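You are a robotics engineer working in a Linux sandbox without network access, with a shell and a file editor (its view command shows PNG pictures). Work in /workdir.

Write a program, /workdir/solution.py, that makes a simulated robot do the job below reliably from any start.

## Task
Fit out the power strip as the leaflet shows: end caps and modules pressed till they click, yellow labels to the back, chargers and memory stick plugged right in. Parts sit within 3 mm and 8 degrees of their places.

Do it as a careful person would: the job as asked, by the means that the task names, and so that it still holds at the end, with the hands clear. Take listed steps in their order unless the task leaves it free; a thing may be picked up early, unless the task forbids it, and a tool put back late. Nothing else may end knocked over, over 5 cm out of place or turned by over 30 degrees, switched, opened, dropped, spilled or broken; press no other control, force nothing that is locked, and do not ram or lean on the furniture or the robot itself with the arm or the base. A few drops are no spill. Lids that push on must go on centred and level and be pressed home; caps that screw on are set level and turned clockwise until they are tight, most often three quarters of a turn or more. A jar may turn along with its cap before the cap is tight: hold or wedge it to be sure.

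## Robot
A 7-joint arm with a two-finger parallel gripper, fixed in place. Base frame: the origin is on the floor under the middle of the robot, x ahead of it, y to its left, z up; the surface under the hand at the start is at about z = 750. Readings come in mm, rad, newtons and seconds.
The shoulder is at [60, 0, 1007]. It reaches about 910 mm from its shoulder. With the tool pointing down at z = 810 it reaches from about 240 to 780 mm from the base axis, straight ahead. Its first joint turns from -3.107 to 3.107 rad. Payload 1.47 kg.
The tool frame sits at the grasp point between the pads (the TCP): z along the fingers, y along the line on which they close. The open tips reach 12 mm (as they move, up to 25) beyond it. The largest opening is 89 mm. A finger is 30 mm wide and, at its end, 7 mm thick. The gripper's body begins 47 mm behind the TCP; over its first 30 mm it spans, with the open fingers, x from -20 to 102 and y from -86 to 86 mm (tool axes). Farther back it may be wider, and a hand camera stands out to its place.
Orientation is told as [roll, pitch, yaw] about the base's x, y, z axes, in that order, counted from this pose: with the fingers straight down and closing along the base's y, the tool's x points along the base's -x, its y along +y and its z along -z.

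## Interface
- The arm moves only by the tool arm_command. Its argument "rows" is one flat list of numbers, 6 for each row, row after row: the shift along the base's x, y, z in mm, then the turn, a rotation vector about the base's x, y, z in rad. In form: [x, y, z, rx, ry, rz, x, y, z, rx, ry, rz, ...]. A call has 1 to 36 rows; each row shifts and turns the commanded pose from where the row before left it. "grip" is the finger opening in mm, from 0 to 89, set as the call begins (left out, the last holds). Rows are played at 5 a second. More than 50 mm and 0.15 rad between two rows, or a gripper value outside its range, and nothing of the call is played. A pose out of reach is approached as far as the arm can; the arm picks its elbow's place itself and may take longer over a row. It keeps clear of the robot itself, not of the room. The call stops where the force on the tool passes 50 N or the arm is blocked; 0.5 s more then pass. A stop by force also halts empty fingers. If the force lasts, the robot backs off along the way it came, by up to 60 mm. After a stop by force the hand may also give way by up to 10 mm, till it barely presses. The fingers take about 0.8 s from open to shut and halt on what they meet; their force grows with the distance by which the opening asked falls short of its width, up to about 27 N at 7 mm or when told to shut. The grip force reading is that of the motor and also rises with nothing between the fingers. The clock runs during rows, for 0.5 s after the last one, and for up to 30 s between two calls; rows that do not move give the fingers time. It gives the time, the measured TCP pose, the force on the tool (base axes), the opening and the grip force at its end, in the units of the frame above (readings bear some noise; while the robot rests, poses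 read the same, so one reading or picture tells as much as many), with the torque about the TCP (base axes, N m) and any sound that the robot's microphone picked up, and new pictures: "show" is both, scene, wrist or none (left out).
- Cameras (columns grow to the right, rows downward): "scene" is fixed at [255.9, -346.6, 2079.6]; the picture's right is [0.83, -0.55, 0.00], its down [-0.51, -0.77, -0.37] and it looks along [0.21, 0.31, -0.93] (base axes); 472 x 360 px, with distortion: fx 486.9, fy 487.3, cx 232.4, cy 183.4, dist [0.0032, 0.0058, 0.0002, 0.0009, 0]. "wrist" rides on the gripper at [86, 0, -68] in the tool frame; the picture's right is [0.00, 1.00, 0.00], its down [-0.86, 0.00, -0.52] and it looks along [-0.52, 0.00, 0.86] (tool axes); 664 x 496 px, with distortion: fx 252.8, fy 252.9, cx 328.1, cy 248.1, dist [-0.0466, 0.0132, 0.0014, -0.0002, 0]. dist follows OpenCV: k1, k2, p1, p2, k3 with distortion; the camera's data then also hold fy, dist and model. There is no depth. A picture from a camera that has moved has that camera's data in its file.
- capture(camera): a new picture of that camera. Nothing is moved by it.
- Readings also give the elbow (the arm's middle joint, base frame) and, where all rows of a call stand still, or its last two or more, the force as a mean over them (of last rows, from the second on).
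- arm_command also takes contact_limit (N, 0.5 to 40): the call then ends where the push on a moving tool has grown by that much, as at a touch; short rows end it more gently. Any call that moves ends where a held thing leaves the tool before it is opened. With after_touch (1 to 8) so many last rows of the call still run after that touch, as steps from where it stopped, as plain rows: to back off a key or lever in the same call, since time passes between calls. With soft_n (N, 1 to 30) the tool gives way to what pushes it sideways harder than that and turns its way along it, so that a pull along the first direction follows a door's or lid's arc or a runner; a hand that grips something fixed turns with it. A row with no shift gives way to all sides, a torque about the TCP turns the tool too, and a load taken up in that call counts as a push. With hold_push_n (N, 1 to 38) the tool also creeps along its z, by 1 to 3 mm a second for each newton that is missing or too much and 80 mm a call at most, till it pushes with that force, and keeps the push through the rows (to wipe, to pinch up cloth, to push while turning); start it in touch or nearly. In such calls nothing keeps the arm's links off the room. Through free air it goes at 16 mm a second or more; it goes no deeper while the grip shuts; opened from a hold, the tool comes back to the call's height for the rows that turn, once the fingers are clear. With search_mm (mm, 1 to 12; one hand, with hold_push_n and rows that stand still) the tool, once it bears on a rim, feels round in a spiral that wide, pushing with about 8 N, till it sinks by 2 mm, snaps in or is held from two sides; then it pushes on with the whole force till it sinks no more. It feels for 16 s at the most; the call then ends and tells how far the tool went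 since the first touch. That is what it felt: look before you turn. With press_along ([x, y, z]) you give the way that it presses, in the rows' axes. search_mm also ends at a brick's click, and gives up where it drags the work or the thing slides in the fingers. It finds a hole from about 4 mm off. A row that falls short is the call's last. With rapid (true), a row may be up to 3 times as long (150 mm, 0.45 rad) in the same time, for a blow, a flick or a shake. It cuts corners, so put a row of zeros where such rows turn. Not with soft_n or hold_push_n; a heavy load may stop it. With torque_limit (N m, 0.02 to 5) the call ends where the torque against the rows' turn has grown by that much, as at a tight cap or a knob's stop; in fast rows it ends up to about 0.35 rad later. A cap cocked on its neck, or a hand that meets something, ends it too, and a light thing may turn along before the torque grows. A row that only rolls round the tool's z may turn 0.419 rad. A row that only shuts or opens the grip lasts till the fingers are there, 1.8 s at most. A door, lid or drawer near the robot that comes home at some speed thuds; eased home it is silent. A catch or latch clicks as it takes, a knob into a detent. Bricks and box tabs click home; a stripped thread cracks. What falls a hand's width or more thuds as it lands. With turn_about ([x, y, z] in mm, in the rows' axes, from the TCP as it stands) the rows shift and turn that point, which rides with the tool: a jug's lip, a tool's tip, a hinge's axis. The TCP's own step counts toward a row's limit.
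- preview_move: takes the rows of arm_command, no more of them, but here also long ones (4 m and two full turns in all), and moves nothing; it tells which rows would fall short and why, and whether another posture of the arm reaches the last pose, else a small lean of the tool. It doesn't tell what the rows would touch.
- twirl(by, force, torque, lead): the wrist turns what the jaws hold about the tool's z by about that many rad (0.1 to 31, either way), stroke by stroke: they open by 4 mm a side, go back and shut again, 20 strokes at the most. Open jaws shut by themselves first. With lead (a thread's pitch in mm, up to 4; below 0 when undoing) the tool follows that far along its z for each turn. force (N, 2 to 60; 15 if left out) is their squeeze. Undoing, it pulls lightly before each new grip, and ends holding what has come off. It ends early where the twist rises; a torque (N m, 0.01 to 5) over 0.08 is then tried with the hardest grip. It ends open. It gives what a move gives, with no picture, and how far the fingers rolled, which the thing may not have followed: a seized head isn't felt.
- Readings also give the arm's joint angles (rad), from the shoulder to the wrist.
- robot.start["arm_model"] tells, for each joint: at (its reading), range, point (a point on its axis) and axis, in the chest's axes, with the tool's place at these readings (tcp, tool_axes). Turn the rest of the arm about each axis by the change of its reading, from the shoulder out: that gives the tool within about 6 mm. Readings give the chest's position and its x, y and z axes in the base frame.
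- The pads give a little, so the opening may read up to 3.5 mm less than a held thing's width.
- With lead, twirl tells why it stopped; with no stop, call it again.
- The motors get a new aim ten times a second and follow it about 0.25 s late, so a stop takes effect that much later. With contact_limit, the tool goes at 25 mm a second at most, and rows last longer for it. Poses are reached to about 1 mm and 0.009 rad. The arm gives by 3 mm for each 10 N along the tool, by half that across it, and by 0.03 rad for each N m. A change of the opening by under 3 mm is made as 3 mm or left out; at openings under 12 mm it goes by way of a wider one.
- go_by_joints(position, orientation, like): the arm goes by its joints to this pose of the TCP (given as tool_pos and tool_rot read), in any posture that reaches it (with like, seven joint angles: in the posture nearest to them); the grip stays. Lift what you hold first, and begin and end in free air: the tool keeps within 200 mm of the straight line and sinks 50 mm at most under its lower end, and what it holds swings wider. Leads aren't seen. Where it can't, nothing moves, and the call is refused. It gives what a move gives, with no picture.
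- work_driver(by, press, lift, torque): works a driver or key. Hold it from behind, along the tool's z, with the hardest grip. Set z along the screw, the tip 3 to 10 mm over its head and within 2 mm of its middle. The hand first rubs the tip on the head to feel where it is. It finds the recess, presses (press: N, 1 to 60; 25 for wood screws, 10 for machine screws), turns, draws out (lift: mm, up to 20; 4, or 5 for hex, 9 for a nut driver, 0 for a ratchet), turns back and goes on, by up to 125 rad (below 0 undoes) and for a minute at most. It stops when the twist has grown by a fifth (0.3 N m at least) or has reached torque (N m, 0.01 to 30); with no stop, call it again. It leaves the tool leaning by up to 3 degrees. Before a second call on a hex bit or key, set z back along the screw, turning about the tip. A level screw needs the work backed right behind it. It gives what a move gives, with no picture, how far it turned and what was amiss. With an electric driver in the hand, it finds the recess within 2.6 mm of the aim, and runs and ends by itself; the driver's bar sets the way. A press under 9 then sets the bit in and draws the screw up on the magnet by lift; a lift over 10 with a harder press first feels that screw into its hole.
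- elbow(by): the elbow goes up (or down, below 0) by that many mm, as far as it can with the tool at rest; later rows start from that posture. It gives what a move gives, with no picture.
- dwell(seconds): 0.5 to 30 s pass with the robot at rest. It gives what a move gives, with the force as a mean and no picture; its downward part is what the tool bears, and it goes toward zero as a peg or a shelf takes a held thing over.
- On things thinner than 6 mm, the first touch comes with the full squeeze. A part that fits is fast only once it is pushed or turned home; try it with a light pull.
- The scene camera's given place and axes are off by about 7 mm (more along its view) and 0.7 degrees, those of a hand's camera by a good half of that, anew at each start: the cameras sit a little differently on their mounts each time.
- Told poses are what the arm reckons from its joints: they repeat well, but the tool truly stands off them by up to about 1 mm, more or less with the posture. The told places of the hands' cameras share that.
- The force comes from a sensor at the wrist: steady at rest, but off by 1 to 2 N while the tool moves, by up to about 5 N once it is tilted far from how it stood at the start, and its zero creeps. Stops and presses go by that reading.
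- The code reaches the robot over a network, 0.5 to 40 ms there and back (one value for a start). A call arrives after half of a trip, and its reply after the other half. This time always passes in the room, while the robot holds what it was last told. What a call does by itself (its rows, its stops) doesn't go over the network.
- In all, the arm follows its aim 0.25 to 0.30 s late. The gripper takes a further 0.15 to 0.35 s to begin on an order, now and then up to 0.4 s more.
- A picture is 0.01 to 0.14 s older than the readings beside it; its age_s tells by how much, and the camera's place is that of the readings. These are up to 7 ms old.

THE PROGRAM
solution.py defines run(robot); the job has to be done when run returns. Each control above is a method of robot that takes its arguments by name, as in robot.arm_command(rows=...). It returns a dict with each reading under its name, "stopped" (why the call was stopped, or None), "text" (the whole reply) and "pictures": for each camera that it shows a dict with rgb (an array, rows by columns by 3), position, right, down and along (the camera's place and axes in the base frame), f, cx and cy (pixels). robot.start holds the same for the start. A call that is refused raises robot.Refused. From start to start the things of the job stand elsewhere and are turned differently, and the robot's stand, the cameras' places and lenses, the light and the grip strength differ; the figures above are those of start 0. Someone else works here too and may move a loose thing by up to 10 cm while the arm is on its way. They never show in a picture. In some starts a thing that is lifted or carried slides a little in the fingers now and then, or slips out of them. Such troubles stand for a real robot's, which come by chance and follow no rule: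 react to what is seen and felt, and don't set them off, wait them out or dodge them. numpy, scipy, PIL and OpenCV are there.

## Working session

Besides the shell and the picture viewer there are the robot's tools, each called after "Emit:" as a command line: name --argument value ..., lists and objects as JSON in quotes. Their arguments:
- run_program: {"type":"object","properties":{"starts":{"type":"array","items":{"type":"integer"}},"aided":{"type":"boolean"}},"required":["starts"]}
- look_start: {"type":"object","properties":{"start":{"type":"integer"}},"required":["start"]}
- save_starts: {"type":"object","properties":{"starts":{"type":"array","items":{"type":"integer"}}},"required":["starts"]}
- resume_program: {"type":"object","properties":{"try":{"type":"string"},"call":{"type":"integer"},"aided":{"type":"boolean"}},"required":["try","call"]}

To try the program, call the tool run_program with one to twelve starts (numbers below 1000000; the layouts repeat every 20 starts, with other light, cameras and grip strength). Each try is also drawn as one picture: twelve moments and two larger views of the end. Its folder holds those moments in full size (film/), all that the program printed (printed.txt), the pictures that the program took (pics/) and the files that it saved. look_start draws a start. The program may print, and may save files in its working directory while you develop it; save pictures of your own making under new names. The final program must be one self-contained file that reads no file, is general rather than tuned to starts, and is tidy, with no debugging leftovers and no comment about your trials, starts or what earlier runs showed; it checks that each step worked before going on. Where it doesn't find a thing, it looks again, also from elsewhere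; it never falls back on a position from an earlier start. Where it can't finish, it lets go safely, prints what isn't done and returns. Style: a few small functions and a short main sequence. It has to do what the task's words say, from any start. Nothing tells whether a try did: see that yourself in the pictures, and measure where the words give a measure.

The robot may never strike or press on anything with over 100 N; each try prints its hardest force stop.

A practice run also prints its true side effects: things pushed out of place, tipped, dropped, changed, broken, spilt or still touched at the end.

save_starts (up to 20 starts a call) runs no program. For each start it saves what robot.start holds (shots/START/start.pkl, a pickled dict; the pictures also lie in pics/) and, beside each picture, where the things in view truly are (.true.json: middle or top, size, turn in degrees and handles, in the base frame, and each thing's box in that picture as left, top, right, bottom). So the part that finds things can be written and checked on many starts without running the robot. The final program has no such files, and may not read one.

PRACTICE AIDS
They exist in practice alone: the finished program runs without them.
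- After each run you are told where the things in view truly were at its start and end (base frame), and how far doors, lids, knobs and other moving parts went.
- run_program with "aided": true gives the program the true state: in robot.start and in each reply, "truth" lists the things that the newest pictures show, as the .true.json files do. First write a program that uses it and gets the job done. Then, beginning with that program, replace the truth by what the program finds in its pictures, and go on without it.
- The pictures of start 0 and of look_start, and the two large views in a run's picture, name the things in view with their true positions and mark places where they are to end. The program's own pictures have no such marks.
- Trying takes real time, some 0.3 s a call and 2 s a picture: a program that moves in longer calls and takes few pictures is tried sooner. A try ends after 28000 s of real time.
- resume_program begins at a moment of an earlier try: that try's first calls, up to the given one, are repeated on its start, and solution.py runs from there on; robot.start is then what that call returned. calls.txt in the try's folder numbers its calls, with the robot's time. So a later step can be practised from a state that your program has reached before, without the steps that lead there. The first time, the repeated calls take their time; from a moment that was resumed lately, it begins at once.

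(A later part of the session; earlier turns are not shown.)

```bash
cd /workdir && cat src/c_see.py src/d_hand.py
```

```text
# ---------------------------------------------------------------- seeing

DOWNWARD = turn(PI * Y)
MOUNT_LEEWAY = np.array([4, 4, 6, 0.008, 0.008, 0.008])
STANDING = np.diag([10, 10, 2, 0.01, 0.01, 0.2])
LEVEL = np.diag([10, 10, 5, 0.0001, 0.0001, 0.2])
SLIDING = np.diag([3, 3, 0.2, 0.0001, 0.0001, 0.02])
SEATED = np.diag([1, 1, 3, 0.01, 0.01, 0.02])
UNCALIBRATED = np.diag([10, 10, 8, 0.02, 0.02, 0.1])


def tool_pose(reading):
    rotation = Rotation.from_euler('xyz', reading['tool_rot']).as_rotvec()
    return shift(reading['tool_pos']) @ turn(rotation) @ DOWNWARD


def tip_reach(opening):
    """How far the fingertips stand out beyond the TCP."""
    return np.interp(opening, (0, 9, 30, 45, 58, 70, 89), (24.7, 25.4, 25.2, 23.8, 21.9, 18.8, 12.5))


def finger_blocks(opening):
    """Boxes round the fingers and their links, in the tool frame."""
    tip, pad = tip_reach(opening), opening / 2
    return [block((-wide, wide), (side * pad, side * (pad + thick)), (tip - back, tip - front))
            for side in (-1, 1)
            for wide, thick, front, back in ((15, 7, 0, 14), (15, 13, 14, 38), (18, 20, 36, 50), (18, 45, 48, 70))]


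def ramp(values, zero, one):
    return np.clip((values - zero) / (one - zero), 0, 1)


class View:
    """An undistorted wrist picture, white balanced on the table, and its camera."""

    def __init__(self, picture, reading, mount):
        self.lens = np.array([[picture['f'], 0, picture['cx']], [0, picture['fy'], picture['cy']], [0, 0, 1]])
        axes = np.array([picture['right'], picture['down'], picture['along']]).T
        self.told = shift(picture['position']) @ turn(Rotation.from_matrix(axes).as_rotvec())
        self.tool, self.opening, self.mount = tool_pose(reading), reading['opening'], mount
        self.image = cv2.undistort(picture['rgb'].astype(np.float32), self.lens, np.array(picture['dist']))
        self.mask_hand()
        pixels = self.image[self.free][::7]
        level = pixels.sum(1)
        table = (level >= np.percentile(level, 60)) & (level <= np.percentile(level, 85))
        self.image = cv2.GaussianBlur(self.image / np.median(pixels[table], axis=0), (0, 0), 0.7)

    def mask_hand(self, *held):
        """Mark the pixels that the hand, and the solids that it holds, leave free."""
        hand = np.zeros(self.image.shape[:2], np.uint8)
        for solid in (*finger_blocks(self.opening), *held):
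            outline = self.project(place(self.tool, solid.corners)).round().astype(np.int32)
            cv2.fillConvexPoly(hand, cv2.convexHull(outline), 1)
        hand[int(self.project(place(self.tool, [18, 0, -38]))[1]):] = 1
        hand[[0, -1]] = hand[:, [0, -1]] = 1
        self.free = cv2.dilate(hand, np.ones((9, 9), np.uint8)) == 0

    @cached_property
    def tints(self):
        """How well each pixel fits each of the COLOURS."""
        hue, saturation, value = cv2.split(cv2.cvtColor(self.image, cv2.COLOR_RGB2HSV))
        plain = ramp(saturation * value, 0.17, 0.09)
        vivid = ramp(saturation, 0.15, 0.3) * ramp(saturation * value, 0.04, 0.1)
        return np.array([ramp(value, 0.05, 0.03),
                         plain * ramp(value, 0.025, 0.045) * ramp(value, 0.55, 0.33),
                         plain * ramp(value, 0.55, 0.33),
                         plain * ramp(value, 0.8, 0.4),
                         plain * ramp(value, 0.1, 0.2) * ramp(value, 0.7, 0.55),
                         plain * ramp(value, 0.4, 0.65),
                         *(vivid * ramp(abs((hue - own + 180) % 360 - 180), 22, 10) for own in HUES.values())])

    def grain(self, blur):
        """Edge strength, and the same times the cosine and sine of twice the edge's slant."""
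        dx, dy = (cv2.Sobel(self.image, cv2.CV_32F, *order) / 8 for order in ((1, 0), (0, 1)))
        tensor = np.dstack([dx * dx + dy * dy, dx * dx - dy * dy, 2 * dx * dy]).reshape(*self.free.shape, 3, 3).sum(3)
        power = tensor[..., :1] + 1e-9
        grain = tensor / power * ramp(np.sqrt(power), 0.015, 0.05) * self.free[..., None]
        return cv2.GaussianBlur(grain, (0, 0), blur) * max(1, 0.6 * blur)

    def camera(self, mount=None):
        mount = self.mount if mount is None else mount
        return self.told @ shift(mount[:3]) @ turn(mount[3:])

    def project(self, points, mount=None):
        rays = place(inverse(self.camera(mount)), points) @ self.lens.T
        return rays[..., :2] / np.maximum(rays[..., 2:], 1)

    def scale(self, point):
        """Pixels to the mm at a point."""
        return self.lens[0, 0] / np.linalg.norm(point - self.told[:3, 3])

    def pixel(self, uv):
        """Index of the nearest pixel."""
        rows, columns = self.free.shape
        return (np.clip(uv[..., 1] + 0.5, 0, rows - 1).astype(int),
                np.clip(uv[..., 0] + 0.5, 0, columns - 1).astype(int))

    def shows(self, shape, pose):
        """Whether most of the shape lies in the free part of the picture."""
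        return self.free[self.pixel(self.project(place(pose, shape.points)))].mean() > 0.7

    def edge_offsets(self, uv, normals, reach):
        """Distance along each normal to the likeliest edge, and that edge's contrast."""
        across = np.arange(-reach - 1, reach + 1.1, 0.5)
        grid = (uv[:, None, None] + across[:, None, None] * normals[:, None, None]
                + np.arange(-2, 3)[:, None] * (normals[:, ::-1] * [1, -1])[:, None, None])
        samples = cv2.remap(self.image, grid.reshape(len(uv), -1, 2).astype(np.float32), None, cv2.INTER_CUBIC)
        profile = samples.reshape(len(uv), len(across), -1, 3).mean(2)
        slope = np.linalg.norm(profile[:, 2:] - profile[:, :-2], axis=2)
        before, at, after, across = slope[:, :-2], slope[:, 1:-1], slope[:, 2:], across[2:-2]
        merit = (at >= before) * (at > after) * np.minimum(at, 0.12) * np.exp(-2 * (across / reach) ** 2)
        best = np.arange(len(uv)), merit.argmax(1)
        fine = (before - after)[best] / np.minimum((before - 2 * at + after)[best], -1e-9) / 4
        return across[best[1]] + np.clip(fine, -0.3, 0.3), np.where(merit[best] > 0, at[best], 0)


def edge_matches(shape, pose, view, reach):
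    """Model edge points in sight, their normals in the picture, the edges found, their contrast and weight."""
    weights = shape.edges_seen(place(inverse(pose), view.camera()[:3, 3]))
    uv = view.project(place(pose, shape.points))
    along = view.project(place(pose, shape.points + shape.directions)) - uv
    lengths = np.linalg.norm(along, axis=1)
    keep = (weights > 0) & (lengths > 0.25 * np.median(lengths)) & view.free[view.pixel(uv)]
    if not keep.any():
        return None
    normals = unit(along[keep])[:, ::-1] * [1, -1]
    offsets, contrast = view.edge_offsets(uv[keep], normals, reach)
    return shape.points[keep], normals, uv[keep] + offsets[:, None] * normals, contrast, weights[keep]


def fit(shape, pose, views, leeway, reaches=(6, 4, 3, 2), own_poses=None):
    """The pose that lays the model's edges on those in the pictures.

    leeway holds, as columns, the likely errors of the given pose (shift and turn). Given the pose
    that each view shows on its own, the error of the camera's mount is fitted too, and written
    into the array that the views share.
    """
    pivot, mount, count = place(pose, shape.middle), views[0].mount, leeway.shape[1]
    calibrate = own_poses is not None
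    state = np.r_[np.zeros(count), mount / MOUNT_LEEWAY if calibrate else []]

    def unpack(values):
        return (nudged(pose, leeway @ values[:count], pivot),
                values[count:] * MOUNT_LEEWAY if calibrate else mount)

    def misses(values):
        guess, error = unpack(values)
        return np.concatenate([((view.project(place(guess, points), error) - found) * normals).sum(1)
                               for view, (points, normals, found, *_) in matches])

    for reach in reaches:
        guesses, own_poses = own_poses or [unpack(state)[0]] * len(views), None
        matches = [(view, edge_matches(shape, guess, view, reach)) for view, guess in zip(views, guesses)]
        matches = [match for match in matches if match[1]]
        if not matches:
            break
        trust = np.concatenate([ramp(contrast, 0, 0.1) ** 2 * weights for _, (*_, contrast, weights) in matches])
        here = misses(state)
        slopes = np.array([misses(state + 0.001 * e) - here for e in np.eye(len(state))]) / 0.001
        for _ in range(4):
            miss = misses(state)
            weighted = slopes * trust / (1 + (miss / (0.2 * reach)) ** 2)
            state -= np.linalg.solve(weighted @ slopes.T + np.eye(len(state)), weighted @ miss + state)
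        mount[:] = unpack(state)[1]
    return unpack(state)[0]


def colour_score(colours, seen, fits):
    """Mean fit of the face samples seen, with small patches of colour counting for more."""
    member = (colours[:, None] == np.unique(colours)).astype(np.float32)
    weights = np.sqrt(seen @ member)
    return (((seen * fits) @ member) / (weights + 1e-6)).sum(-1) / (weights.sum(-1) + 1e-6)


def likeness(shape, pose, view):
    """From 0 to 1: how well the picture bears out the shape at that pose."""
    match = edge_matches(shape, pose, view, 2)
    if not match:
        return 0.0
    points, _, found, contrast, weights = match
    miss = np.linalg.norm(view.project(place(pose, points)) - found, axis=1)
    edges = np.average(ramp(contrast, 0.01, 0.04) * ramp(miss, 1.5, 0.6), weights=weights)
    pixel = view.pixel(view.project(place(pose, shape.spots)))
    facing = shape.spots_seen(place(inverse(pose), view.camera()[:3, 3]))
    seen = facing * view.free[pixel]
    colours = colour_score(shape.colours, seen, view.tints[(shape.colours, *pixel)])
    return edges * colours * ramp(seen.sum() / (facing.sum() + 1e-6), 0.1, 0.4)


def rough_poses(shape, rest, view, sites, count):
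    """The likeliest poses of a shape that rests so at one of the sites, with any turn."""
    camera, middle = view.camera(), place(rest, shape.middle)
    scale = view.scale(sites.mean(0) + middle)
    grain, tints = view.grain(1.5 * scale), np.where(view.free, view.tints, 0.5)
    main = cv2.dilate(view.tints[COLOURS.index(shape.solids[0].colour)], np.ones((int(36 * scale),) * 2))
    busy = cv2.blur(grain[..., 0], (int(2 * shape.radius * scale),) * 2)
    sites = sites[((main > 0.5) & (busy > 0.05))[view.pixel(view.project(sites + middle))]]
    edges = slice(None, None, len(shape.points) // 100 + 1)
    spots = np.concatenate([group[::len(group) // 60 + 1] for group in
                            (np.flatnonzero(shape.colours == c) for c in np.unique(shape.colours))])
    to_picture = view.lens @ camera[:3, :3].T
    rays = (to_picture @ (sites - camera[:3, 3]).T).astype(np.float32)

    def pixels(points, among):
        u, v, w = rays[:, among, None] + (to_picture @ points.T).astype(np.float32)[:, None]
        u, v = np.clip(u / w, 0, grain.shape[1] - 1), np.clip(v / w, 0, grain.shape[0] - 1)
        return u, v, (v + 0.5).astype(np.int32) * grain.shape[1] + (u + 0.5).astype(np.int32)

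    def scores_at(pose):
        sight = ((camera[:3, 3] - sites - middle) @ (pose[:3, :3] @ Shape.SIGHTS.T)).argmax(1)
        index = pixels(place(pose, shape.spots[spots]), slice(None))[2] + shape.colours[spots] * view.free.size
        scores = colour_score(shape.colours[spots], shape.sight_tables[1][:, spots][sight], tints.take(index))
        good = scores > 0.45
        u, v, index = pixels(place(pose, shape.points[edges]), good)
        du, dv, dw = (to_picture @ pose[:3, :3] @ shape.directions[edges].T).astype(np.float32)
        du, dv, found = du - u * dw, dv - v * dw, grain.reshape(-1, 3).take(index, axis=0)
        along = ((dv * dv - du * du) * found[..., 1] - 2 * du * dv * found[..., 2]) / (du * du + dv * dv + 1e-9)
        seen = shape.sight_tables[0][:, edges][sight[good]]
        scores[good] *= (seen * np.clip(along, 0, 0.5)).sum(1) / seen.sum(1) * 2
        return scores * good

    poses = [turn(Z * yaw) @ rest for yaw in np.linspace(0, 2 * PI, int(0.7 * shape.radius), endpoint=False)]
    scores, best = np.array([scores_at(pose) for pose in poses]), []
    while len(best) < count and scores.size and scores.max() > 0.05:
        i, j = np.unravel_index(scores.argmax(), scores.shape)
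        best.append(shift(sites[j]) @ poses[i])
        scores[np.ix_(np.arange(i - 2, i + 3) % len(poses), np.linalg.norm(sites - sites[j], axis=1) < 12)] = 0
    return best


def sites_round(centre, radius, height):
    grid = 4.0 * np.mgrid[-radius // 4:radius // 4 + 1, -radius // 4:radius // 4 + 1, :1].reshape(3, -1).T
    return grid[np.linalg.norm(grid, axis=1) <= radius] + [*centre[:2], height]


def sites_under(view, height):
    return sites_round(view.camera()[:3, 3], 280, height)


def sighting(shape, guess, view, leeway=STANDING):
    """The likeness and the pose that fits best near a guess."""
    pose = fit(shape, guess, [view], leeway, (max(6, round(5 * view.scale(guess[:3, 3]))), 5, 4, 3, 2))
    return likeness(shape, pose, view), pose


def sightings(shape, rest, view, sites, leeway=STANDING):
    """Those of a shape that rests so at one of the sites, best first."""
    found = [sighting(shape, pose, view, leeway) for pose in rough_poses(shape, rest, view, sites, 4)]
    return sorted(found, key=first, reverse=True)


# ---------------------------------------------------------------- the arm

SHOULDER = np.array([60, 0, 1007])
WIDE_OPEN = 89
FULL_FORCE = 33


def bearing(point):
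    return np.arctan2(point[1], point[0] - SHOULDER[0])


def polar(angle, radius, height):
    return np.array([SHOULDER[0] + radius * np.cos(angle), radius * np.sin(angle), height])


def course(pose):
    """Place, tilt and yaw of a tool pose; the yaw is counted so that it never crosses the wrist's stop."""
    axis = np.cross(-Z, pose[:3, 2])
    tilt = unit(axis) * np.arctan2(np.linalg.norm(axis), -pose[2, 2])
    level, angle = turn(-tilt) @ pose, bearing(pose[:3, 3])
    return np.r_[pose[:3, 3], tilt, angle + (np.arctan2(-level[1, 0], -level[0, 0]) - angle) % (2 * PI)]


def waypoints(start, goal, corners=()):
    """Poses one row apart, on a way that passes over the corners."""
    ends = course(start), course(goal)
    change, line = ends[1] - ends[0], np.array([point[:2] for point in (ends[0], *corners, ends[1])])
    run = np.r_[0, np.linalg.norm(np.diff(line, axis=0), axis=1).cumsum()]
    count = max(np.hypot(run[-1], change[2]) / 45, (np.linalg.norm(change[3:6]) + abs(change[6])) / 0.14)
    steps = np.linspace(*ends, int(count) + 2)
    steps[:, :2] = np.transpose([np.interp(np.linspace(0, run[-1], len(steps)), run, axis) for axis in line.T])
    return [shift(step[:3]) @ turn(step[3:6]) @ turn(Z * step[6]) @ DOWNWARD for step in steps]


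def wrist_twist(pose):
    return abs(course(pose)[6] - bearing(pose[:3, 3]) - PI)


def reachable(pose):
    """Whether the arm gets to this tool pose, and a little above it."""
    wrist = place(pose, -247 * Z) - SHOULDER + [[0, 0, 0], [0, 0, 80]]
    along = wrist @ pose[:3, 2]
    across = np.linalg.norm(np.cross(wrist, pose[:3, 2]), axis=1)
    return np.hypot(along, across - 76).max() < 632 and wrist_twist(pose) < 2.65


def camera_at(point, yaw, pitch):
    """The tool pose that puts the wrist camera at this point."""
    return shift(point) @ turn(Z * yaw) @ turn(Y * pitch) @ DOWNWARD @ shift([-86, 0, 68])


class Hand:
    """The arm with its gripper and camera."""

    def __init__(self, robot):
        self.robot, self.reading = robot, robot.start
        self.mount = np.zeros(6)    # how far the camera truly sits off its told place
        self.held = None            # a held part's pose in the tool frame
        self.clicks = 0

    @property
    def pose(self):
        return tool_pose(self.reading)

    @property
    def force(self):
        return np.array(self.reading['wrist_force'])

    @property
    def opening(self):
        return self.reading['opening']

    def play(self, rows, **options):
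        """Play rows and come to rest. True if a touch or the end of a search stopped them."""
        flat, opening = [float(value) for value in np.r_[np.ravel(rows), np.zeros(6)]], self.opening
        self.reading = self.robot.arm_command(rows=flat, **options)
        self.clicks += 'snap' in self.reading['text']
        stopped = self.reading['stopped']
        if self.held is not None and self.opening < opening - 4:
            self.held = None
            raise Trouble('it slipped out of the fingers')
        if stopped and 'as much as was asked' not in stopped and 'search_mm' not in options:
            raise Trouble(stopped)
        return bool(stopped)

    def nudge(self, step, **options):
        count = int(np.linalg.norm(step) / 40) + 1
        return self.play([np.r_[step / count, 0, 0, 0]] * count, **options)

    def move(self, goal, corners=(), **options):
        poses = waypoints(self.pose, goal, corners)
        rows = [np.r_[b[:3, 3] - a[:3, 3], rotation_of(b @ inverse(a))] for a, b in zip(poses, poses[1:])]
        for done in range(0, len(rows), 35):
            if self.play(rows[done:done + 35], **options):
                raise Trouble('the hand met something on its way')
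        distance, angle = gap(self.pose, goal)
        if distance > 8 or angle > 0.06:
            raise Trouble('the arm fell short of a pose')

    def grip(self, opening):
        self.play(np.zeros((3, 6)), grip=float(min(opening, WIDE_OPEN)))

    def rise(self, height):
        if height > self.pose[2, 3] + 2:
            self.nudge(Z * (height - self.pose[2, 3]))

    def unwind(self):
        """Bring the arm to its plain posture, over the middle of the table, if it has left that posture."""
        joints = self.reading['joint angles']
        if abs(joints[2]) > 1 or abs(joints[4]) > 1.3:
            self.rise(1030)
            self.reading = self.robot.go_by_joints(position=[430, 0, 1030], orientation=[0, 0, PI],
                                                   like=[0, 0, 0, 2, 0, 1.2, 0])

    def look(self):
        return View(self.robot.capture(camera='wrist')['pictures']['wrist'], self.reading, self.mount)

    def look_from(self, pose):
        self.move(pose)
        return self.look()

    def feel_in(self, force, width):
        """Sink till something bears, feel round for the way in, and push with that force."""
        self.play(np.zeros((2, 6)), hold_push_n=force, search_mm=width, press_along=[0, 0, -1])
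        self.ease()

    def push(self, travel):
        """Push down till a click, till the full force moves nothing more, or for that far.

        Sideways force is relieved as it grows.
        """
        floor, clicks = self.pose[2, 3] - travel, self.clicks
        if self.force[2] < 3:
            self.nudge(-Z * travel, contact_limit=5)
        for _ in range(40):
            height, borne = self.pose[2, 3], self.force[2]
            if self.clicks > clicks or height < floor + 1:
                break
            self.nudge(np.r_[self.force[:2] / 10, -np.clip((FULL_FORCE + 2 - borne) / 2, 0, 3)])
            if min(borne, self.force[2]) > FULL_FORCE and height - self.pose[2, 3] < 0.15:
                break
        self.ease()

    def ease(self):
        for _ in range(3):
            if np.linalg.norm(self.force) > 4:
                self.nudge(self.force / [10, 10, 2])
```

```bash
cd /workdir && cat src/e_bench.py
```

```text
# ---------------------------------------------------------------- what is where

SURE = 0.55


class Relief:
    """The height of what stands on the table, on a grid of 1 mm, widened by a margin."""

    CORNER, SIZE = np.array([0, -800]), np.array([1000, 1600])

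    def __init__(self, solids, floor, margin):
        heights = np.full(self.SIZE[::-1], floor, np.float32)
        for solid in sorted(solids, key=lambda solid: solid.corners[:, 2].max()):
            outline = cv2.convexHull((solid.corners[:, :2] - self.CORNER).round().astype(np.int32))
            cv2.fillConvexPoly(heights, outline, float(max(floor, solid.corners[:, 2].max())))
        self.heights = cv2.dilate(heights, np.ones((2 * margin + 1,) * 2))

    def room(self, pose, points):
        """How far these points could sink."""
        points = place(pose, points)
        column, row = np.clip(points[:, :2] - self.CORNER + 0.5, 0, self.SIZE - 1).astype(int).T
        return (points[:, 2] - self.heights[row, column]).min()


class Bench:
    """The strip and the parts, as last seen."""

    def __init__(self, hand):
        self.hand, self.parts, self.fitted = hand, leaflet(), []
        self.strip, self.strip_shape, self.views = None, Shape(STRIP, 5), []
        self.outlooks = cycle([(610, 0.35, 0), (520, 0.1, 0.15), (560, 0.6, -0.15)])

    @property
    def loose(self):
        return [part for part in self.parts if part not in self.fitted]

    def seat(self, part, height=None):
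        return self.strip @ shift([part.along, 0, part.seat if height is None else height])

    def relief(self, floor, margin, without=None):
        things = [(self.strip_shape, self.strip)]
        things += [(part.shape, part.pose) for part in self.loose if part.pose is not None and part is not without]
        return Relief([solid.moved(pose) for shape, pose in things for solid in shape.solids], floor, margin)

    def add_to_strip(self, part):
        self.fitted.append(part)
        part.pose = self.seat(part)
        home = shift([part.along, 0, part.seat])
        self.strip_shape = Shape(self.strip_shape.solids + [solid.moved(home) for solid in part.shape.solids], 5)

    def survey(self):
        """Look over the whole table, each time from other places, and find the strip and the loose parts."""
        radius, pitch, offset = next(self.outlooks)
        self.hand.rise(950)
        self.hand.grip(WIDE_OPEN)
        self.views = [self.hand.look_from(camera_at(polar(angle, radius, 1080), PI + angle, pitch))
                      for angle in np.linspace(0.7, -0.7, 5) + offset]
        self.find_strip()
        self.find_parts()

    def find_strip(self):
        shape, known = self.strip_shape, self.strip is not None
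        found = [sighting(shape, self.strip, view, SLIDING) for view in self.views] if known else []
        if max(found, key=first, default=[0])[0] < 0.7:
            for view in self.views:
                found += sightings(shape, shape.rests[0], view, sites_under(view, TABLE), LEVEL if known else UNCALIBRATED)
        score, pose = max(found, key=first, default=(0, None))
        LOG('strip', score, pose[:3, 3])
        if score < SURE:
            raise Trouble("the strip can't be found")
        pose = shift([*pose[:2, 3], self.strip[2, 3] if known else TABLE]) @ shape.nearest_rest(pose)
        self.strip = fit(shape, pose, self.views, SLIDING) if known else self.calibrate(pose)

    def calibrate(self, pose):
        """Look at the strip from all sides, to learn both its pose and how the camera truly sits."""
        shape, views, own_poses = self.strip_shape, [], []
        self.hand.move(camera_at(polar(0, 480, 1080), PI, 0))
        for yaw, pitch, back, height in ((0.5, 0, 70, 220), (0.5, 0.5, 0, 220), (1, 0.25, 40, 240),
                                         (1.5, 0.5, 0, 220), (1.5, 0, 70, 220)):
            eye = pose[:3, 3] + place(turn(Z * yaw * PI), [-back, 0, height])
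            view = self.hand.look_from(camera_at(eye, yaw * PI, pitch))
            found = sightings(shape, shape.rests[0], view, sites_round(pose[:3, 3], 120, TABLE), UNCALIBRATED)
            if found and found[0][0] > SURE:
                views.append(view)
                own_poses.append(found[0][1])
        if len(views) >= 3:
            pose = fit(shape, pose, views, LEVEL, (6, 4, 3, 2, 2), own_poses=own_poses)
            for view in views + self.views:
                view.mask_hand()
            LOG('calibrated', pose[:3, 3], self.hand.mount * [1, 1, 1, 57.3, 57.3, 57.3], [round(float(likeness(shape, pose, view)), 2) for view in views])
            if np.median([likeness(shape, pose, view) for view in views]) > 0.7:
                return pose
        self.hand.mount[:] = 0
        raise Trouble("the strip can't be made out from near by")

    def find_parts(self):
        """Give each loose part its likeliest pose, the surest first. The search widens for those still missing."""
        claims = [(*self.borne_out(part, part.pose, 0.65), part) for part in self.loose if part.pose is not None]
        for part in self.loose:
            part.pose, part.staged = None, False
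        for search, enough in ((self.in_place, 0.6), (self.standing, 0.6), (self.fallen, 0.4)):
            claims += [(*self.borne_out(part, pose), part) for part in self.loose if part.pose is None
                       for pose in search(part) if self.is_new(part, pose)]
            for score, pose, part in sorted(claims, key=first, reverse=True):
                if score > enough and part.pose is None and self.unclaimed(part, pose):
                    part.pose = self.as_handed(part, pose, self.strip[:3, 0] if self.on_strip(pose[:3, 3]) else -Y)
                    LOG('found', part.name, score, ERR(part, part.pose))

    def in_place(self, part):
        """Poses for the next part, in case it fell into its place."""
        return [self.seat(part, height) for height in range(part.seat, part.mouth + 1, 4) if part is self.loose[0]]

    def standing(self, part):
        return [pose for view in self.views for pose in self.candidates(part, view, part.shape.rests[:1])]

    def fallen(self, part):
        return [pose for view in self.views for pose in self.candidates(part, view, part.shape.rests[1:])]

    def on_strip(self, points):
        return (abs(place(inverse(self.strip), points)[..., :2]) < (150, 38)).all(-1)

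    def candidates(self, part, view, rests, near=None):
        """Poses that one view suggests for a part that rests in one of these ways, off the strip."""
        for rest in rests:
            height = TABLE + (part.stand if rest[2, 2] > 0.9 else 2)
            sites = sites_under(view, height) if near is None else sites_round(near, 130, height)
            found = sightings(part.shape, rest, view, sites[~self.on_strip(sites)])
            yield from (pose for score, pose in found if score > 0.4)

    def in_sight(self, part, pose):
        """A part's shape at a pose, with the strip hiding what it would."""
        solids = self.strip_shape.solids if self.on_strip(pose[:3, 3]) else []
        return part.shape.among([solid.moved(inverse(pose) @ self.strip) for solid in solids])

    def borne_out(self, part, pose, if_unseen=0):
        """The likeness and the pose on which the survey's views agree."""
        shape = self.in_sight(part, pose)
        views = [view for view in self.views if view.shows(shape, pose)]
        if not views:
            return if_unseen, pose
        pose = fit(shape, pose, views, STANDING, (3, 2))
        return np.mean(sorted([0.4] + [likeness(shape, pose, view) for view in views])[-3:]), pose

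    def is_new(self, part, pose):
        """Whether nothing like the part was there while the part was known to be elsewhere."""
        return all(likeness(part.shape, pose, view) < 0.4 for view in part.earlier)

    def unclaimed(self, part, pose):
        """Whether no other part is known to be there."""
        others = [other.middle for other in self.parts if other.pose is not None and other is not part]
        return all(np.linalg.norm(place(pose, part.shape.middle) - other) > 18 for other in others)

    @staticmethod
    def as_handed(part, pose, way):
        """Plugs and caps look the same both ways round: keep their x axis pointing that way."""
        return pose @ turn(Z * PI) if (part.plug or part.shape is CAP) and pose[:3, 0] @ way < 0 else pose

    def look_for(self, part):
        """Take a close look at a part that should be under the hand, or else near by."""
        view, shape = self.hand.look(), part.shape
        sites = sites_round(part.middle, 12, place(part.pose, shape.corners)[:, 2].min())
        found = [sighting(shape, part.pose, view), *sightings(shape, shape.nearest_rest(part.pose), view, sites)]
        score, pose = max(found, key=first)
        if score < 0.7:
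            LOG('not at its place', part.name, score, ERR(part, part.pose))
            found += [(likeness(shape, pose, view) - 0.08, pose) for pose in
                      self.candidates(part, view, shape.rests, part.middle) if self.unclaimed(part, pose)]
            score, pose = max(found, key=first)
        if score < 0.5:
            raise Trouble('it is not where it was')
        part.staged &= np.linalg.norm(place(pose, shape.middle) - part.middle) < 30
        part.pose = self.as_handed(part, pose, part.pose[:3, 0])
        LOG('close', part.name, score, ERR(part, part.pose))

    def track_strip(self, view):
        shape = self.strip_shape
        pose = fit(shape, self.strip, [view], SLIDING)
        found = [(likeness(shape, pose, view), pose)]
        if found[0][0] < 0.7:
            found += sightings(shape, shape.rests[0], view, sites_round(pose[:3, 3], 120, self.strip[2, 3]), SLIDING)
        score, pose = max(found, key=first)
        LOG('track strip', found[0][0], score, (pose - self.strip)[:3, 3], np.degrees(rotation_of(pose @ inverse(self.strip))[2]))
        if score < SURE:
            raise Trouble('the strip is not where it was')
        self.strip = pose

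    def work_spots(self, part):
        """Patches of bare table within easy reach, the nearest to a part first."""
        relief, spots = self.relief(TABLE, 20, part), []
        for radius, angle in product((380, 420, 460), np.arange(-0.9, 0.91, 0.1)):
            spot = polar(angle, radius, TABLE)
            patch = sites_round(spot, 64, TABLE)
            pixels = [(view, view.pixel(view.project(patch))) for view in self.views]
            shades = [np.percentile(view.image[pixel].min(1), 3) for view, pixel in pixels if view.free[pixel].all()]
            if max(shades, default=0) > 0.72 and relief.room(np.eye(4), patch) > -1:
                spots.append(spot)
        return sorted(spots, key=lambda spot: np.linalg.norm(spot - part.middle))
```

```bash
cd /workdir && cat src/f_plan.py src/g_steps.py src/z_dev.py
```

```text
# ---------------------------------------------------------------- choosing a grasp

SLACK = 10      # how much wider than a part the fingers open


@dataclass
class Grasp:
    tool: np.ndarray    # the tool's pose in the part's frame
    width: float
    cost: float


@cache
def hand_points(width):
    """Points throughout the hand, in the tool frame, as its fingers open from this width by SLACK."""
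    fingers = [np.vstack([a.corners, b.corners]) for a, b in zip(finger_blocks(width), finger_blocks(width + SLACK))]
    body = [[(-20, -86, -77), (102, 86, -47)], [(-50, -50, -250), (50, 50, -77)]]
    points = []
    for corners, spacing in [(box, 6) for box in fingers] + list(zip(body, (13, 35))):
        ends = zip(np.min(corners, axis=0), np.max(corners, axis=0))
        points += product(*(np.linspace(low, high, int((high - low) / spacing) + 2) for low, high in ends))
    return np.array(points)


def side_of(solid, axes):
    """A solid's width along the tool's y, and the tool's x and z of each square mm of its side."""
    low, high = solid.corners.min(0), solid.corners.max(0)
    side = product(*([(a + b) / 2] if abs(across) > 0.5 else np.arange(a + 0.5, b)
                     for a, b, across in zip(low, high, axes[:3, 1])))
    x, _, z = (np.array(list(side)) @ axes[:3, :3]).T
    return round(abs(axes[:3, 1]) @ (high - low)), x, z


@cache
def grasps(shape):
    """Ways to pinch a part's head, or a stout foot, across y or x. Much pad on it, near its middle, costs least."""
    found, stout = [], np.ptp(shape.solids[1].corners, axis=0).min() > 10
    for spin, lean in product(np.arange(4) * PI / 2, np.radians(range(-180, 180, 10))):
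        axes = turn(Z * spin) @ turn(Y * lean) @ DOWNWARD
        sides = [side_of(solid, axes) for solid in shape.solids[:1 + stout]]
        middle, nearest = shape.middle @ axes[:3, :3], (shape.corners @ axes[:3, 2]).min()
        for (width, x, z), depth, offset in product(sides, (6, 9, 13, 16, 20, 25), range(-18, 19, 3)):
            centre, tip = x.mean() + offset, z.min() - 0.5 + depth
            area = np.sum((abs(x - centre) < 14.5) & (z < tip))
            head_between = x is not sides[0][1] and np.any((abs(sides[0][1] - centre) < 18) & (sides[0][2] < tip + 3))
            if area > 30 and tip - nearest < 55 and not head_between:
                cost = 0.015 * abs(centre - middle[0]) - 0.7 * np.log(min(area, 350)) + abs(np.sin(spin))
                found.append(Grasp(axes @ shift([centre, 0, tip - tip_reach(width)]), width, cost + 0.005 * depth))
    return found


def pose_cost(tool, width, relief, most_lean, sunk=0):
    """What speaks against holding the hand like this; infinite if it can't be done."""
    lean = np.arccos(np.clip(-tool[2, 2], -1, 1))
    if lean > most_lean or abs(tool[2, 1]) > 0.25 or not reachable(tool):
        return np.inf
    room = relief.room(tool, hand_points(width))
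    outreach = np.linalg.norm((place(tool, -150 * Z) - SHOULDER)[:2])
    return (1.5 * lean + 0.05 * wrist_twist(tool) + 0.004 * max(0, outreach - 650)
            + np.select([room < 0.5 - sunk, room < 0.5], [np.inf, 0.8], 0))


def goals(bench, part):
    """Where a part may go next, best first: a pose, whether it is the seat, and how far the hand may lean."""
    upright = part.pose[2, 2] > 0.9
    if upright or part.plug and part.staged:
        yield bench.seat(part), True, 0.8 if part.plug else 0.2
    if upright and part.plug:
        return
    rest = part.shape.nearest_rest(part.pose)
    head = rest[:3, 2] if abs(rest[2, 2]) < 0.5 else max(rest[:3, 0], -rest[:3, 0], key=lambda way: -way @ part.middle)
    rest = turn(Z * (PI - np.arctan2(head[1], head[0]))) @ rest
    places = [shift(spot) @ turn(Z * (bearing(spot) + askew))
              for spot, askew in product(bench.work_spots(part)[:10], (0, 0.6, -0.6))]
    if part.staged and not upright and not part.plug:
        tipped = part.shape.nearest_rest(turn(Y * PI / 2) @ rest)
        yield from ((spot @ tipped, False, 0.8) for spot in places)
    yield from ((spot @ rest, False, 0.6) for spot in places)


def plan(bench, part):
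    """A grasp that suits both the part as it lies and its next goal; the goal; whether that is its seat."""
    floor = min(place(part.pose, part.shape.corners)[:, 2].min() + 0.5, TABLE + 5)
    table, around = bench.relief(TABLE + 1, 2, part), bench.relief(floor, 3, part)
    picks = []
    for grasp in grasps(part.shape):
        tool = part.pose @ grasp.tool
        cost = grasp.cost + pose_cost(tool, grasp.width, around, 1.05 if part.staged else 0.55)
        if cost < np.inf:
            may_meet_tray = not part.staged and place(tool, hand_points(grasp.width))[:, 2].min() < TABLE + 12
            picks.append((cost + 0.5 * may_meet_tray, grasp))
    for goal, is_seat, most_lean in goals(bench, part):
        sunk = part.mouth - part.seat - 8 if is_seat else 0
        cost, grasp = min(((cost + pose_cost(goal @ grasp.tool, grasp.width, table, most_lean, sunk), grasp)
                           for cost, grasp in picks), key=first, default=(np.inf, None))
        if cost < np.inf:
            return grasp, goal, is_seat
    raise Trouble('there is no way to take hold of it')


# ---------------------------------------------------------------- the steps

def lane(bench, start, goal):
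    """Corners of a way along the strip's near side, if the straight way leads far over the strip."""
    line = np.linspace(start[:3, 3], goal[:3, 3], 50)
    if bench.on_strip(line).mean() * np.linalg.norm(line[-1] - line[0]) < 50:
        return []
    ends = place(inverse(bench.strip), [line[0], line[-1], SHOULDER])
    return [place(bench.strip, [np.clip(end[0], -210, 210), 95 * np.sign(ends[2, 1]), 0]) for end in ends[:2]]


def travel(bench, goal, part=None):
    """Take the hand, and the part that it holds, to a pose, low over all that is on the way."""
    hand, points, corners = bench.hand, hand_points(round(bench.hand.opening)), []
    if part:
        points, corners = np.vstack([points, place(hand.held, part.shape.corners)]), lane(bench, hand.pose, goal)
    relief = bench.relief(TABLE + 48, 25, part)
    height = max(pose[2, 3] - relief.room(pose, points) for pose in waypoints(hand.pose, goal, corners)) + 10
    hand.rise(height)
    hand.move(shift(Z * max(0, height - goal[2, 3])) @ goal, corners)
    if height > goal[2, 3] + 2:
        hand.move(goal, contact_limit=8)


def look_over(bench, part, tool):
    """Look at a part from above a tool pose, with the fingers out of the way."""
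    relief = bench.relief(TABLE + 48, 10)
    travel(bench, shift(Z * max(50, 10 - relief.room(tool, hand_points(WIDE_OPEN)))) @ tool)
    if bench.hand.opening < WIDE_OPEN - 3:
        bench.hand.grip(WIDE_OPEN)
    bench.look_for(part)


def pick(bench, part):
    """Take a part in a grasp that suits its next goal. Returns that goal, and whether it is the seat."""
    hand = bench.hand
    grasp, goal, is_seat = plan(bench, part)
    for _ in range(3):
        expected = part.middle
        look_over(bench, part, part.pose @ grasp.tool)
        grasp, goal, is_seat = plan(bench, part)
        if np.linalg.norm(part.middle - expected) < 10:
            break
    tool = part.pose @ grasp.tool
    LOG('grasp', part.name, 'seat' if is_seat else goal[:3, 3], 'w', grasp.width, 'tcp', grasp.tool[:3, 3], 'z', grasp.tool[:3, 2], 'x', grasp.tool[:3, 0])
    if gap(hand.pose, tool)[1] > 0.3:
        travel(bench, shift(Z * 50) @ tool)
    hand.move(shift(Z * (hand.pose - tool)[2, 3]) @ tool, grip=float(grasp.width + SLACK))
    if hand.nudge((tool - hand.pose)[:3, 3], contact_limit=5):
        hand.nudge(2 * Z)
    if hand.pose[2, 3] > tool[2, 3] + 6:
        raise Trouble('the fingers met something beside it')
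    part.earlier = bench.views
    hand.grip(0)
    if not -3.5 < hand.opening - grasp.width < 2:
        raise Trouble('the fingers missed it')
    hand.held = shift((tool - hand.pose)[:3, 3] @ tool[:3, :3] * [1, 0, 1]) @ inverse(grasp.tool)
    hand.nudge(25 * Z, contact_limit=25)
    return goal, is_seat


def measure_grip(hand, part, swivels=(0,)):
    """See how the part sits in the fingers, as it may slide and swivel there. Returns the view."""
    view, found = hand.look(), []
    leeway = np.kron(np.eye(2), view.tool[:3, :3]) @ np.diag([1, 0.5, 3, 0.005, 0.02 if part.plug else 0.04, 0.005])
    for swivel, slide in product(swivels, (0, 3, 6, 9)):
        guess = nudged(view.tool @ hand.held, np.r_[-Z * slide, view.tool[:3, 1] * swivel], place(view.tool, 18 * Z))
        pose = fit(part.shape, guess, [view], leeway, (4, 3, 2, 2))
        found.append((likeness(part.shape, pose, view) - 0.01 * slide - 0.5 * abs(swivel), pose))
    score, pose = max(found, key=first)
    LOG('held', part.name, score, ERR(part, pose), 'moved', (inverse(view.tool) @ pose - hand.held)[:3, 3], np.degrees(rotation_of(inverse(view.tool) @ pose @ inverse(hand.held))))
    if score > 0.25:
        hand.held = inverse(view.tool) @ pose
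    view.mask_hand(Solid(place(hand.held, part.shape.corners)))
    return view


def bring(bench, part, pose):
    travel(bench, pose @ inverse(bench.hand.held), part)


def let_go(hand, part):
    part.pose, hand.held = hand.pose @ hand.held, None
    hand.grip(hand.opening + SLACK)
    hand.nudge(45 * Z)


def set_down(bench, part, pose):
    """Set the held part on the table or a tray, or a plug back into its holder."""
    hand, into_holder = bench.hand, part.plug and pose[2, 2] > 0.9
    bring(bench, part, shift(35 * Z) @ pose)
    measure_grip(hand, part)
    hand.move(shift(Z * (28 if into_holder else 8)) @ pose @ inverse(hand.held), contact_limit=8)
    if into_holder:
        hand.feel_in(9, 5)
    else:
        hand.nudge(-16 * Z, contact_limit=3)
        hand.ease()
    let_go(hand, part)


def line_up(bench, part, swivels):
    """Hold the part a little over its mouth, by sight."""
    hand = bench.hand
    for _ in range(3):
        bring(bench, part, bench.seat(part, 68))
        bench.track_strip(measure_grip(hand, part, swivels))
        if np.linalg.norm((hand.pose @ hand.held - bench.seat(part))[:2, 3]) < 8:
            break
    for height in (66, part.mouth + 9):
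        hand.move(bench.seat(part, height) @ inverse(hand.held), contact_limit=8)


def held_height(bench):
    return (bench.hand.pose @ bench.hand.held - bench.strip)[2, 3]


def room_below(bench, part):
    """How far the hand can sink before the fingers meet the strip."""
    return bench.relief(TABLE, 1, part).room(bench.hand.pose, hand_points(round(bench.hand.opening)))


def insert(bench, part):
    """Lead the held part into its place, press it as far as the fingers can follow, and let go."""
    hand = bench.hand
    for attempt in range(4):
        line_up(bench, part, (0, 0.12, -0.12) if attempt else (0,))
        clicks = hand.clicks
        hand.nudge(-Z * min(room_below(bench, part), part.mouth + 8 - part.seat), contact_limit=5)
        if held_height(bench) > part.mouth - 5:
            hand.feel_in(14, 3 + attempt)
        if hand.clicks == clicks and held_height(bench) < part.mouth - 2 and room_below(bench, part) > 2:
            hand.push(min(room_below(bench, part) + 2, held_height(bench) - part.seat + 6))
        part.pressed = hand.clicks > clicks
        LOG('inserted', part.name, part.pressed, 'over seat', held_height(bench) - part.seat, 'room', room_below(bench, part))
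        if part.pressed or held_height(bench) < part.mouth - 8:
            return let_go(hand, part)
        hand.nudge(15 * Z)
    raise Trouble("it won't go in")


def press_home(bench, part):
    """Press on the part with the fingertips, to either side of its middle."""
    hand, corners = bench.hand, part.shape.solids[0].corners
    opening, top = max(0, np.ptp(corners[:, 0]) - 17), corners[:, 2].max()
    tool = min((bench.seat(part) @ shift(Z * (top + tip_reach(opening))) @ turn(Z * spin) @ DOWNWARD
                for spin in (PI / 2, -PI / 2)), key=wrist_twist)
    above = (part.pose - bench.seat(part))[2, 3] + 8
    travel(bench, shift(Z * (above + 20)) @ tool)
    hand.grip(opening)
    hand.move(shift(Z * above) @ tool, contact_limit=8)
    clicks = hand.clicks
    hand.push(above + 5)
    part.pressed = hand.clicks > clicks or abs((hand.pose - tool)[2, 3]) < 2.5
    LOG('pressed', part.name, hand.clicks > clicks, 'over seat', (hand.pose - tool)[2, 3])
    part.pose = shift(Z * (hand.pose - tool)[2, 3]) @ bench.seat(part)
    hand.nudge(45 * Z)


def check_place(bench, part):
    """Look at a part that was just put into the strip."""
    bench.hand.grip(WIDE_OPEN)
    view, shape = bench.hand.look(), bench.in_sight(part, part.pose)
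    guesses = [part.pose, bench.seat(part), bench.seat(part, part.seat + 4)]
    score, part.pose = max((sighting(shape, guess, view, SEATED) for guess in guesses), key=first)
    LOG('check', part.name, score, (inverse(bench.seat(part)) @ part.pose)[:3, 3], ERR(part, part.pose))
    if score < 0.3:
        raise Trouble('it is not seen in its place')


def in_mouth(bench, part):
    """Whether the part sticks in its place, the right way round, home or not."""
    off = inverse(bench.seat(part)) @ part.pose
    return (np.linalg.norm(off[:2, 3]) < 4 and off[2, 3] < part.mouth - part.seat - 2
            and np.linalg.norm(rotation_of(off)) < 0.14)


def advance(bench, part):
    """Do the next thing for a part."""
    if part.pose is None:
        raise Trouble("it can't be found")
    if in_mouth(bench, part):
        press_home(bench, part)
        return check_place(bench, part)
    part.pressed = False
    bench.hand.unwind()
    goal, is_seat = pick(bench, part)
    if is_seat:
        insert(bench, part)
        return check_place(bench, part)
    set_down(bench, part, goal)
    part.staged = True


def free_hand(bench, part):
    """After trouble: put back what is still held, and get clear."""
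    hand = bench.hand
    hand.ease()
    if hand.held is not None:
        hand.unwind()
        set_down(bench, part, part.pose)
    elif 5 < hand.opening < WIDE_OPEN - 3:
        hand.grip(hand.opening + 6)
    hand.rise(950)
    hand.unwind()


def fit_part(bench, part):
    """Work on a part till it is home. After any trouble, look everything over again."""
    lost = bench.strip is None
    for _ in range(14):
        try:
            if lost:
                free_hand(bench, part)
                bench.survey()
                lost = False
            advance(bench, part)
            if part.pressed and in_mouth(bench, part):
                return bench.add_to_strip(part)
        except Trouble as trouble:
            print(f'{part.name}: {trouble}; looking again')
            LOG('TROUBLE', trouble)
            lost = True
    free_hand(bench, part)
    raise Trouble(f'the {part.name} is not home after many tries')


def run(robot):
    bench = Bench(Hand(robot))
    try:
        for part in bench.parts:
            fit_part(bench, part)
        print('The strip is fitted out.')
    except (Trouble, robot.Refused) as trouble:
        print(f'Stopped: {trouble}. Not done:', ', '.join(part.name for part in bench.loose))
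    bench.hand.rise(1000)
import pickle, time
np.set_printoptions(suppress=True, precision=2, linewidth=170)
LIMIT=[900,4]; LINES=[]; SHOTS=[]; ROBOT=[None]
class Spy:
    def __init__(s, robot): s.r=robot; s.start=robot.start; s.Refused=robot.Refused; s.n=0; s.last=robot.start; s.truth={}; s.tag=''
    def __getattr__(s, name):
        def call(**kw):
            if s.last.get('time_s',0)>LIMIT[0] or sum('TROUBLE' in l for l in LINES)>LIMIT[1]: raise RuntimeError('dev limit')
            s.n+=1; r=getattr(s.r,name)(**kw)
            if name=='capture':
                SHOTS.append(dict(n=s.n,last={k:v for k,v in s.last.items() if k not in('pictures','truth')},truth=r.get('truth'),pic={k:v for k,v in r['pictures']['wrist'].items() if k!='rgb'}))
                s.truth=r.get('truth') or []
            elif 'tool_pos' in r:
                s.last=r
                extra=[l for l in r['text'].split('\n') if l.split(':')[0] not in ('time_s','tool_pos','tool_rot','wrist_force','moment','opening','grip_force','joint angles','elbow','chest position','chest axes') and not l.startswith(('joints allow','mean'))]
                LINES.append(f"   #{s.n} t{r['time_s']:.0f} p{r['tool_pos']} r{r['tool_rot']} F{r['wrist_force']} op {r['opening']} { {k:v for k,v in kw.items() if k!='rows'} or ''} {[e[:150].replace('the force on the tool changed by as much as was asked','TOUCH').split('; the commanded')[0] for e in extra] or ''}")
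            return r
        return call
def LOG(*a):
    LINES.append(f'@{ROBOT[0].n} '+' '.join(str(round(float(x),2)) if isinstance(x,(float,np.floating)) else str(x) for x in a))
def ERR(part,pose):
    name='end cap' if 'cap' in part.name else part.name
    ts=[t for t in ROBOT[0].truth if t['name']==name]
    c=place(pose,part.shape.middle); y=np.degrees(np.arctan2(-pose[0,1],pose[1,1])); tl=np.degrees(np.arccos(np.clip(pose[2,2],-1,1)))
    if not ts: return f'at {c.round(1)} yaw {y:.0f} tilt {tl:.0f}'
    t=min(ts,key=lambda t:np.linalg.norm(c-t['centre']))
    return f"at {c.round(1)} yaw {y:.0f} tilt {tl:.0f} ERR {(c-t['centre']).round(1)} dyaw {(y-t['yaw']+180)%360-180:.1f} ttilt {t['tilt']}"
def main_dev(robot,f):
    spy=ROBOT[0]=Spy(robot)
    try: f(spy)
    except Exception:
        import traceback; print(traceback.format_exc()[-(60 if 'dev limit' in traceback.format_exc()[-30:] else 900):])
    finally:
        open('log.txt','w').write('\n'.join(LINES)); pickle.dump(SHOTS,open('shots.pkl','wb'))
_run=globals().get('run')
def run(robot): main_dev(robot,_run)
```

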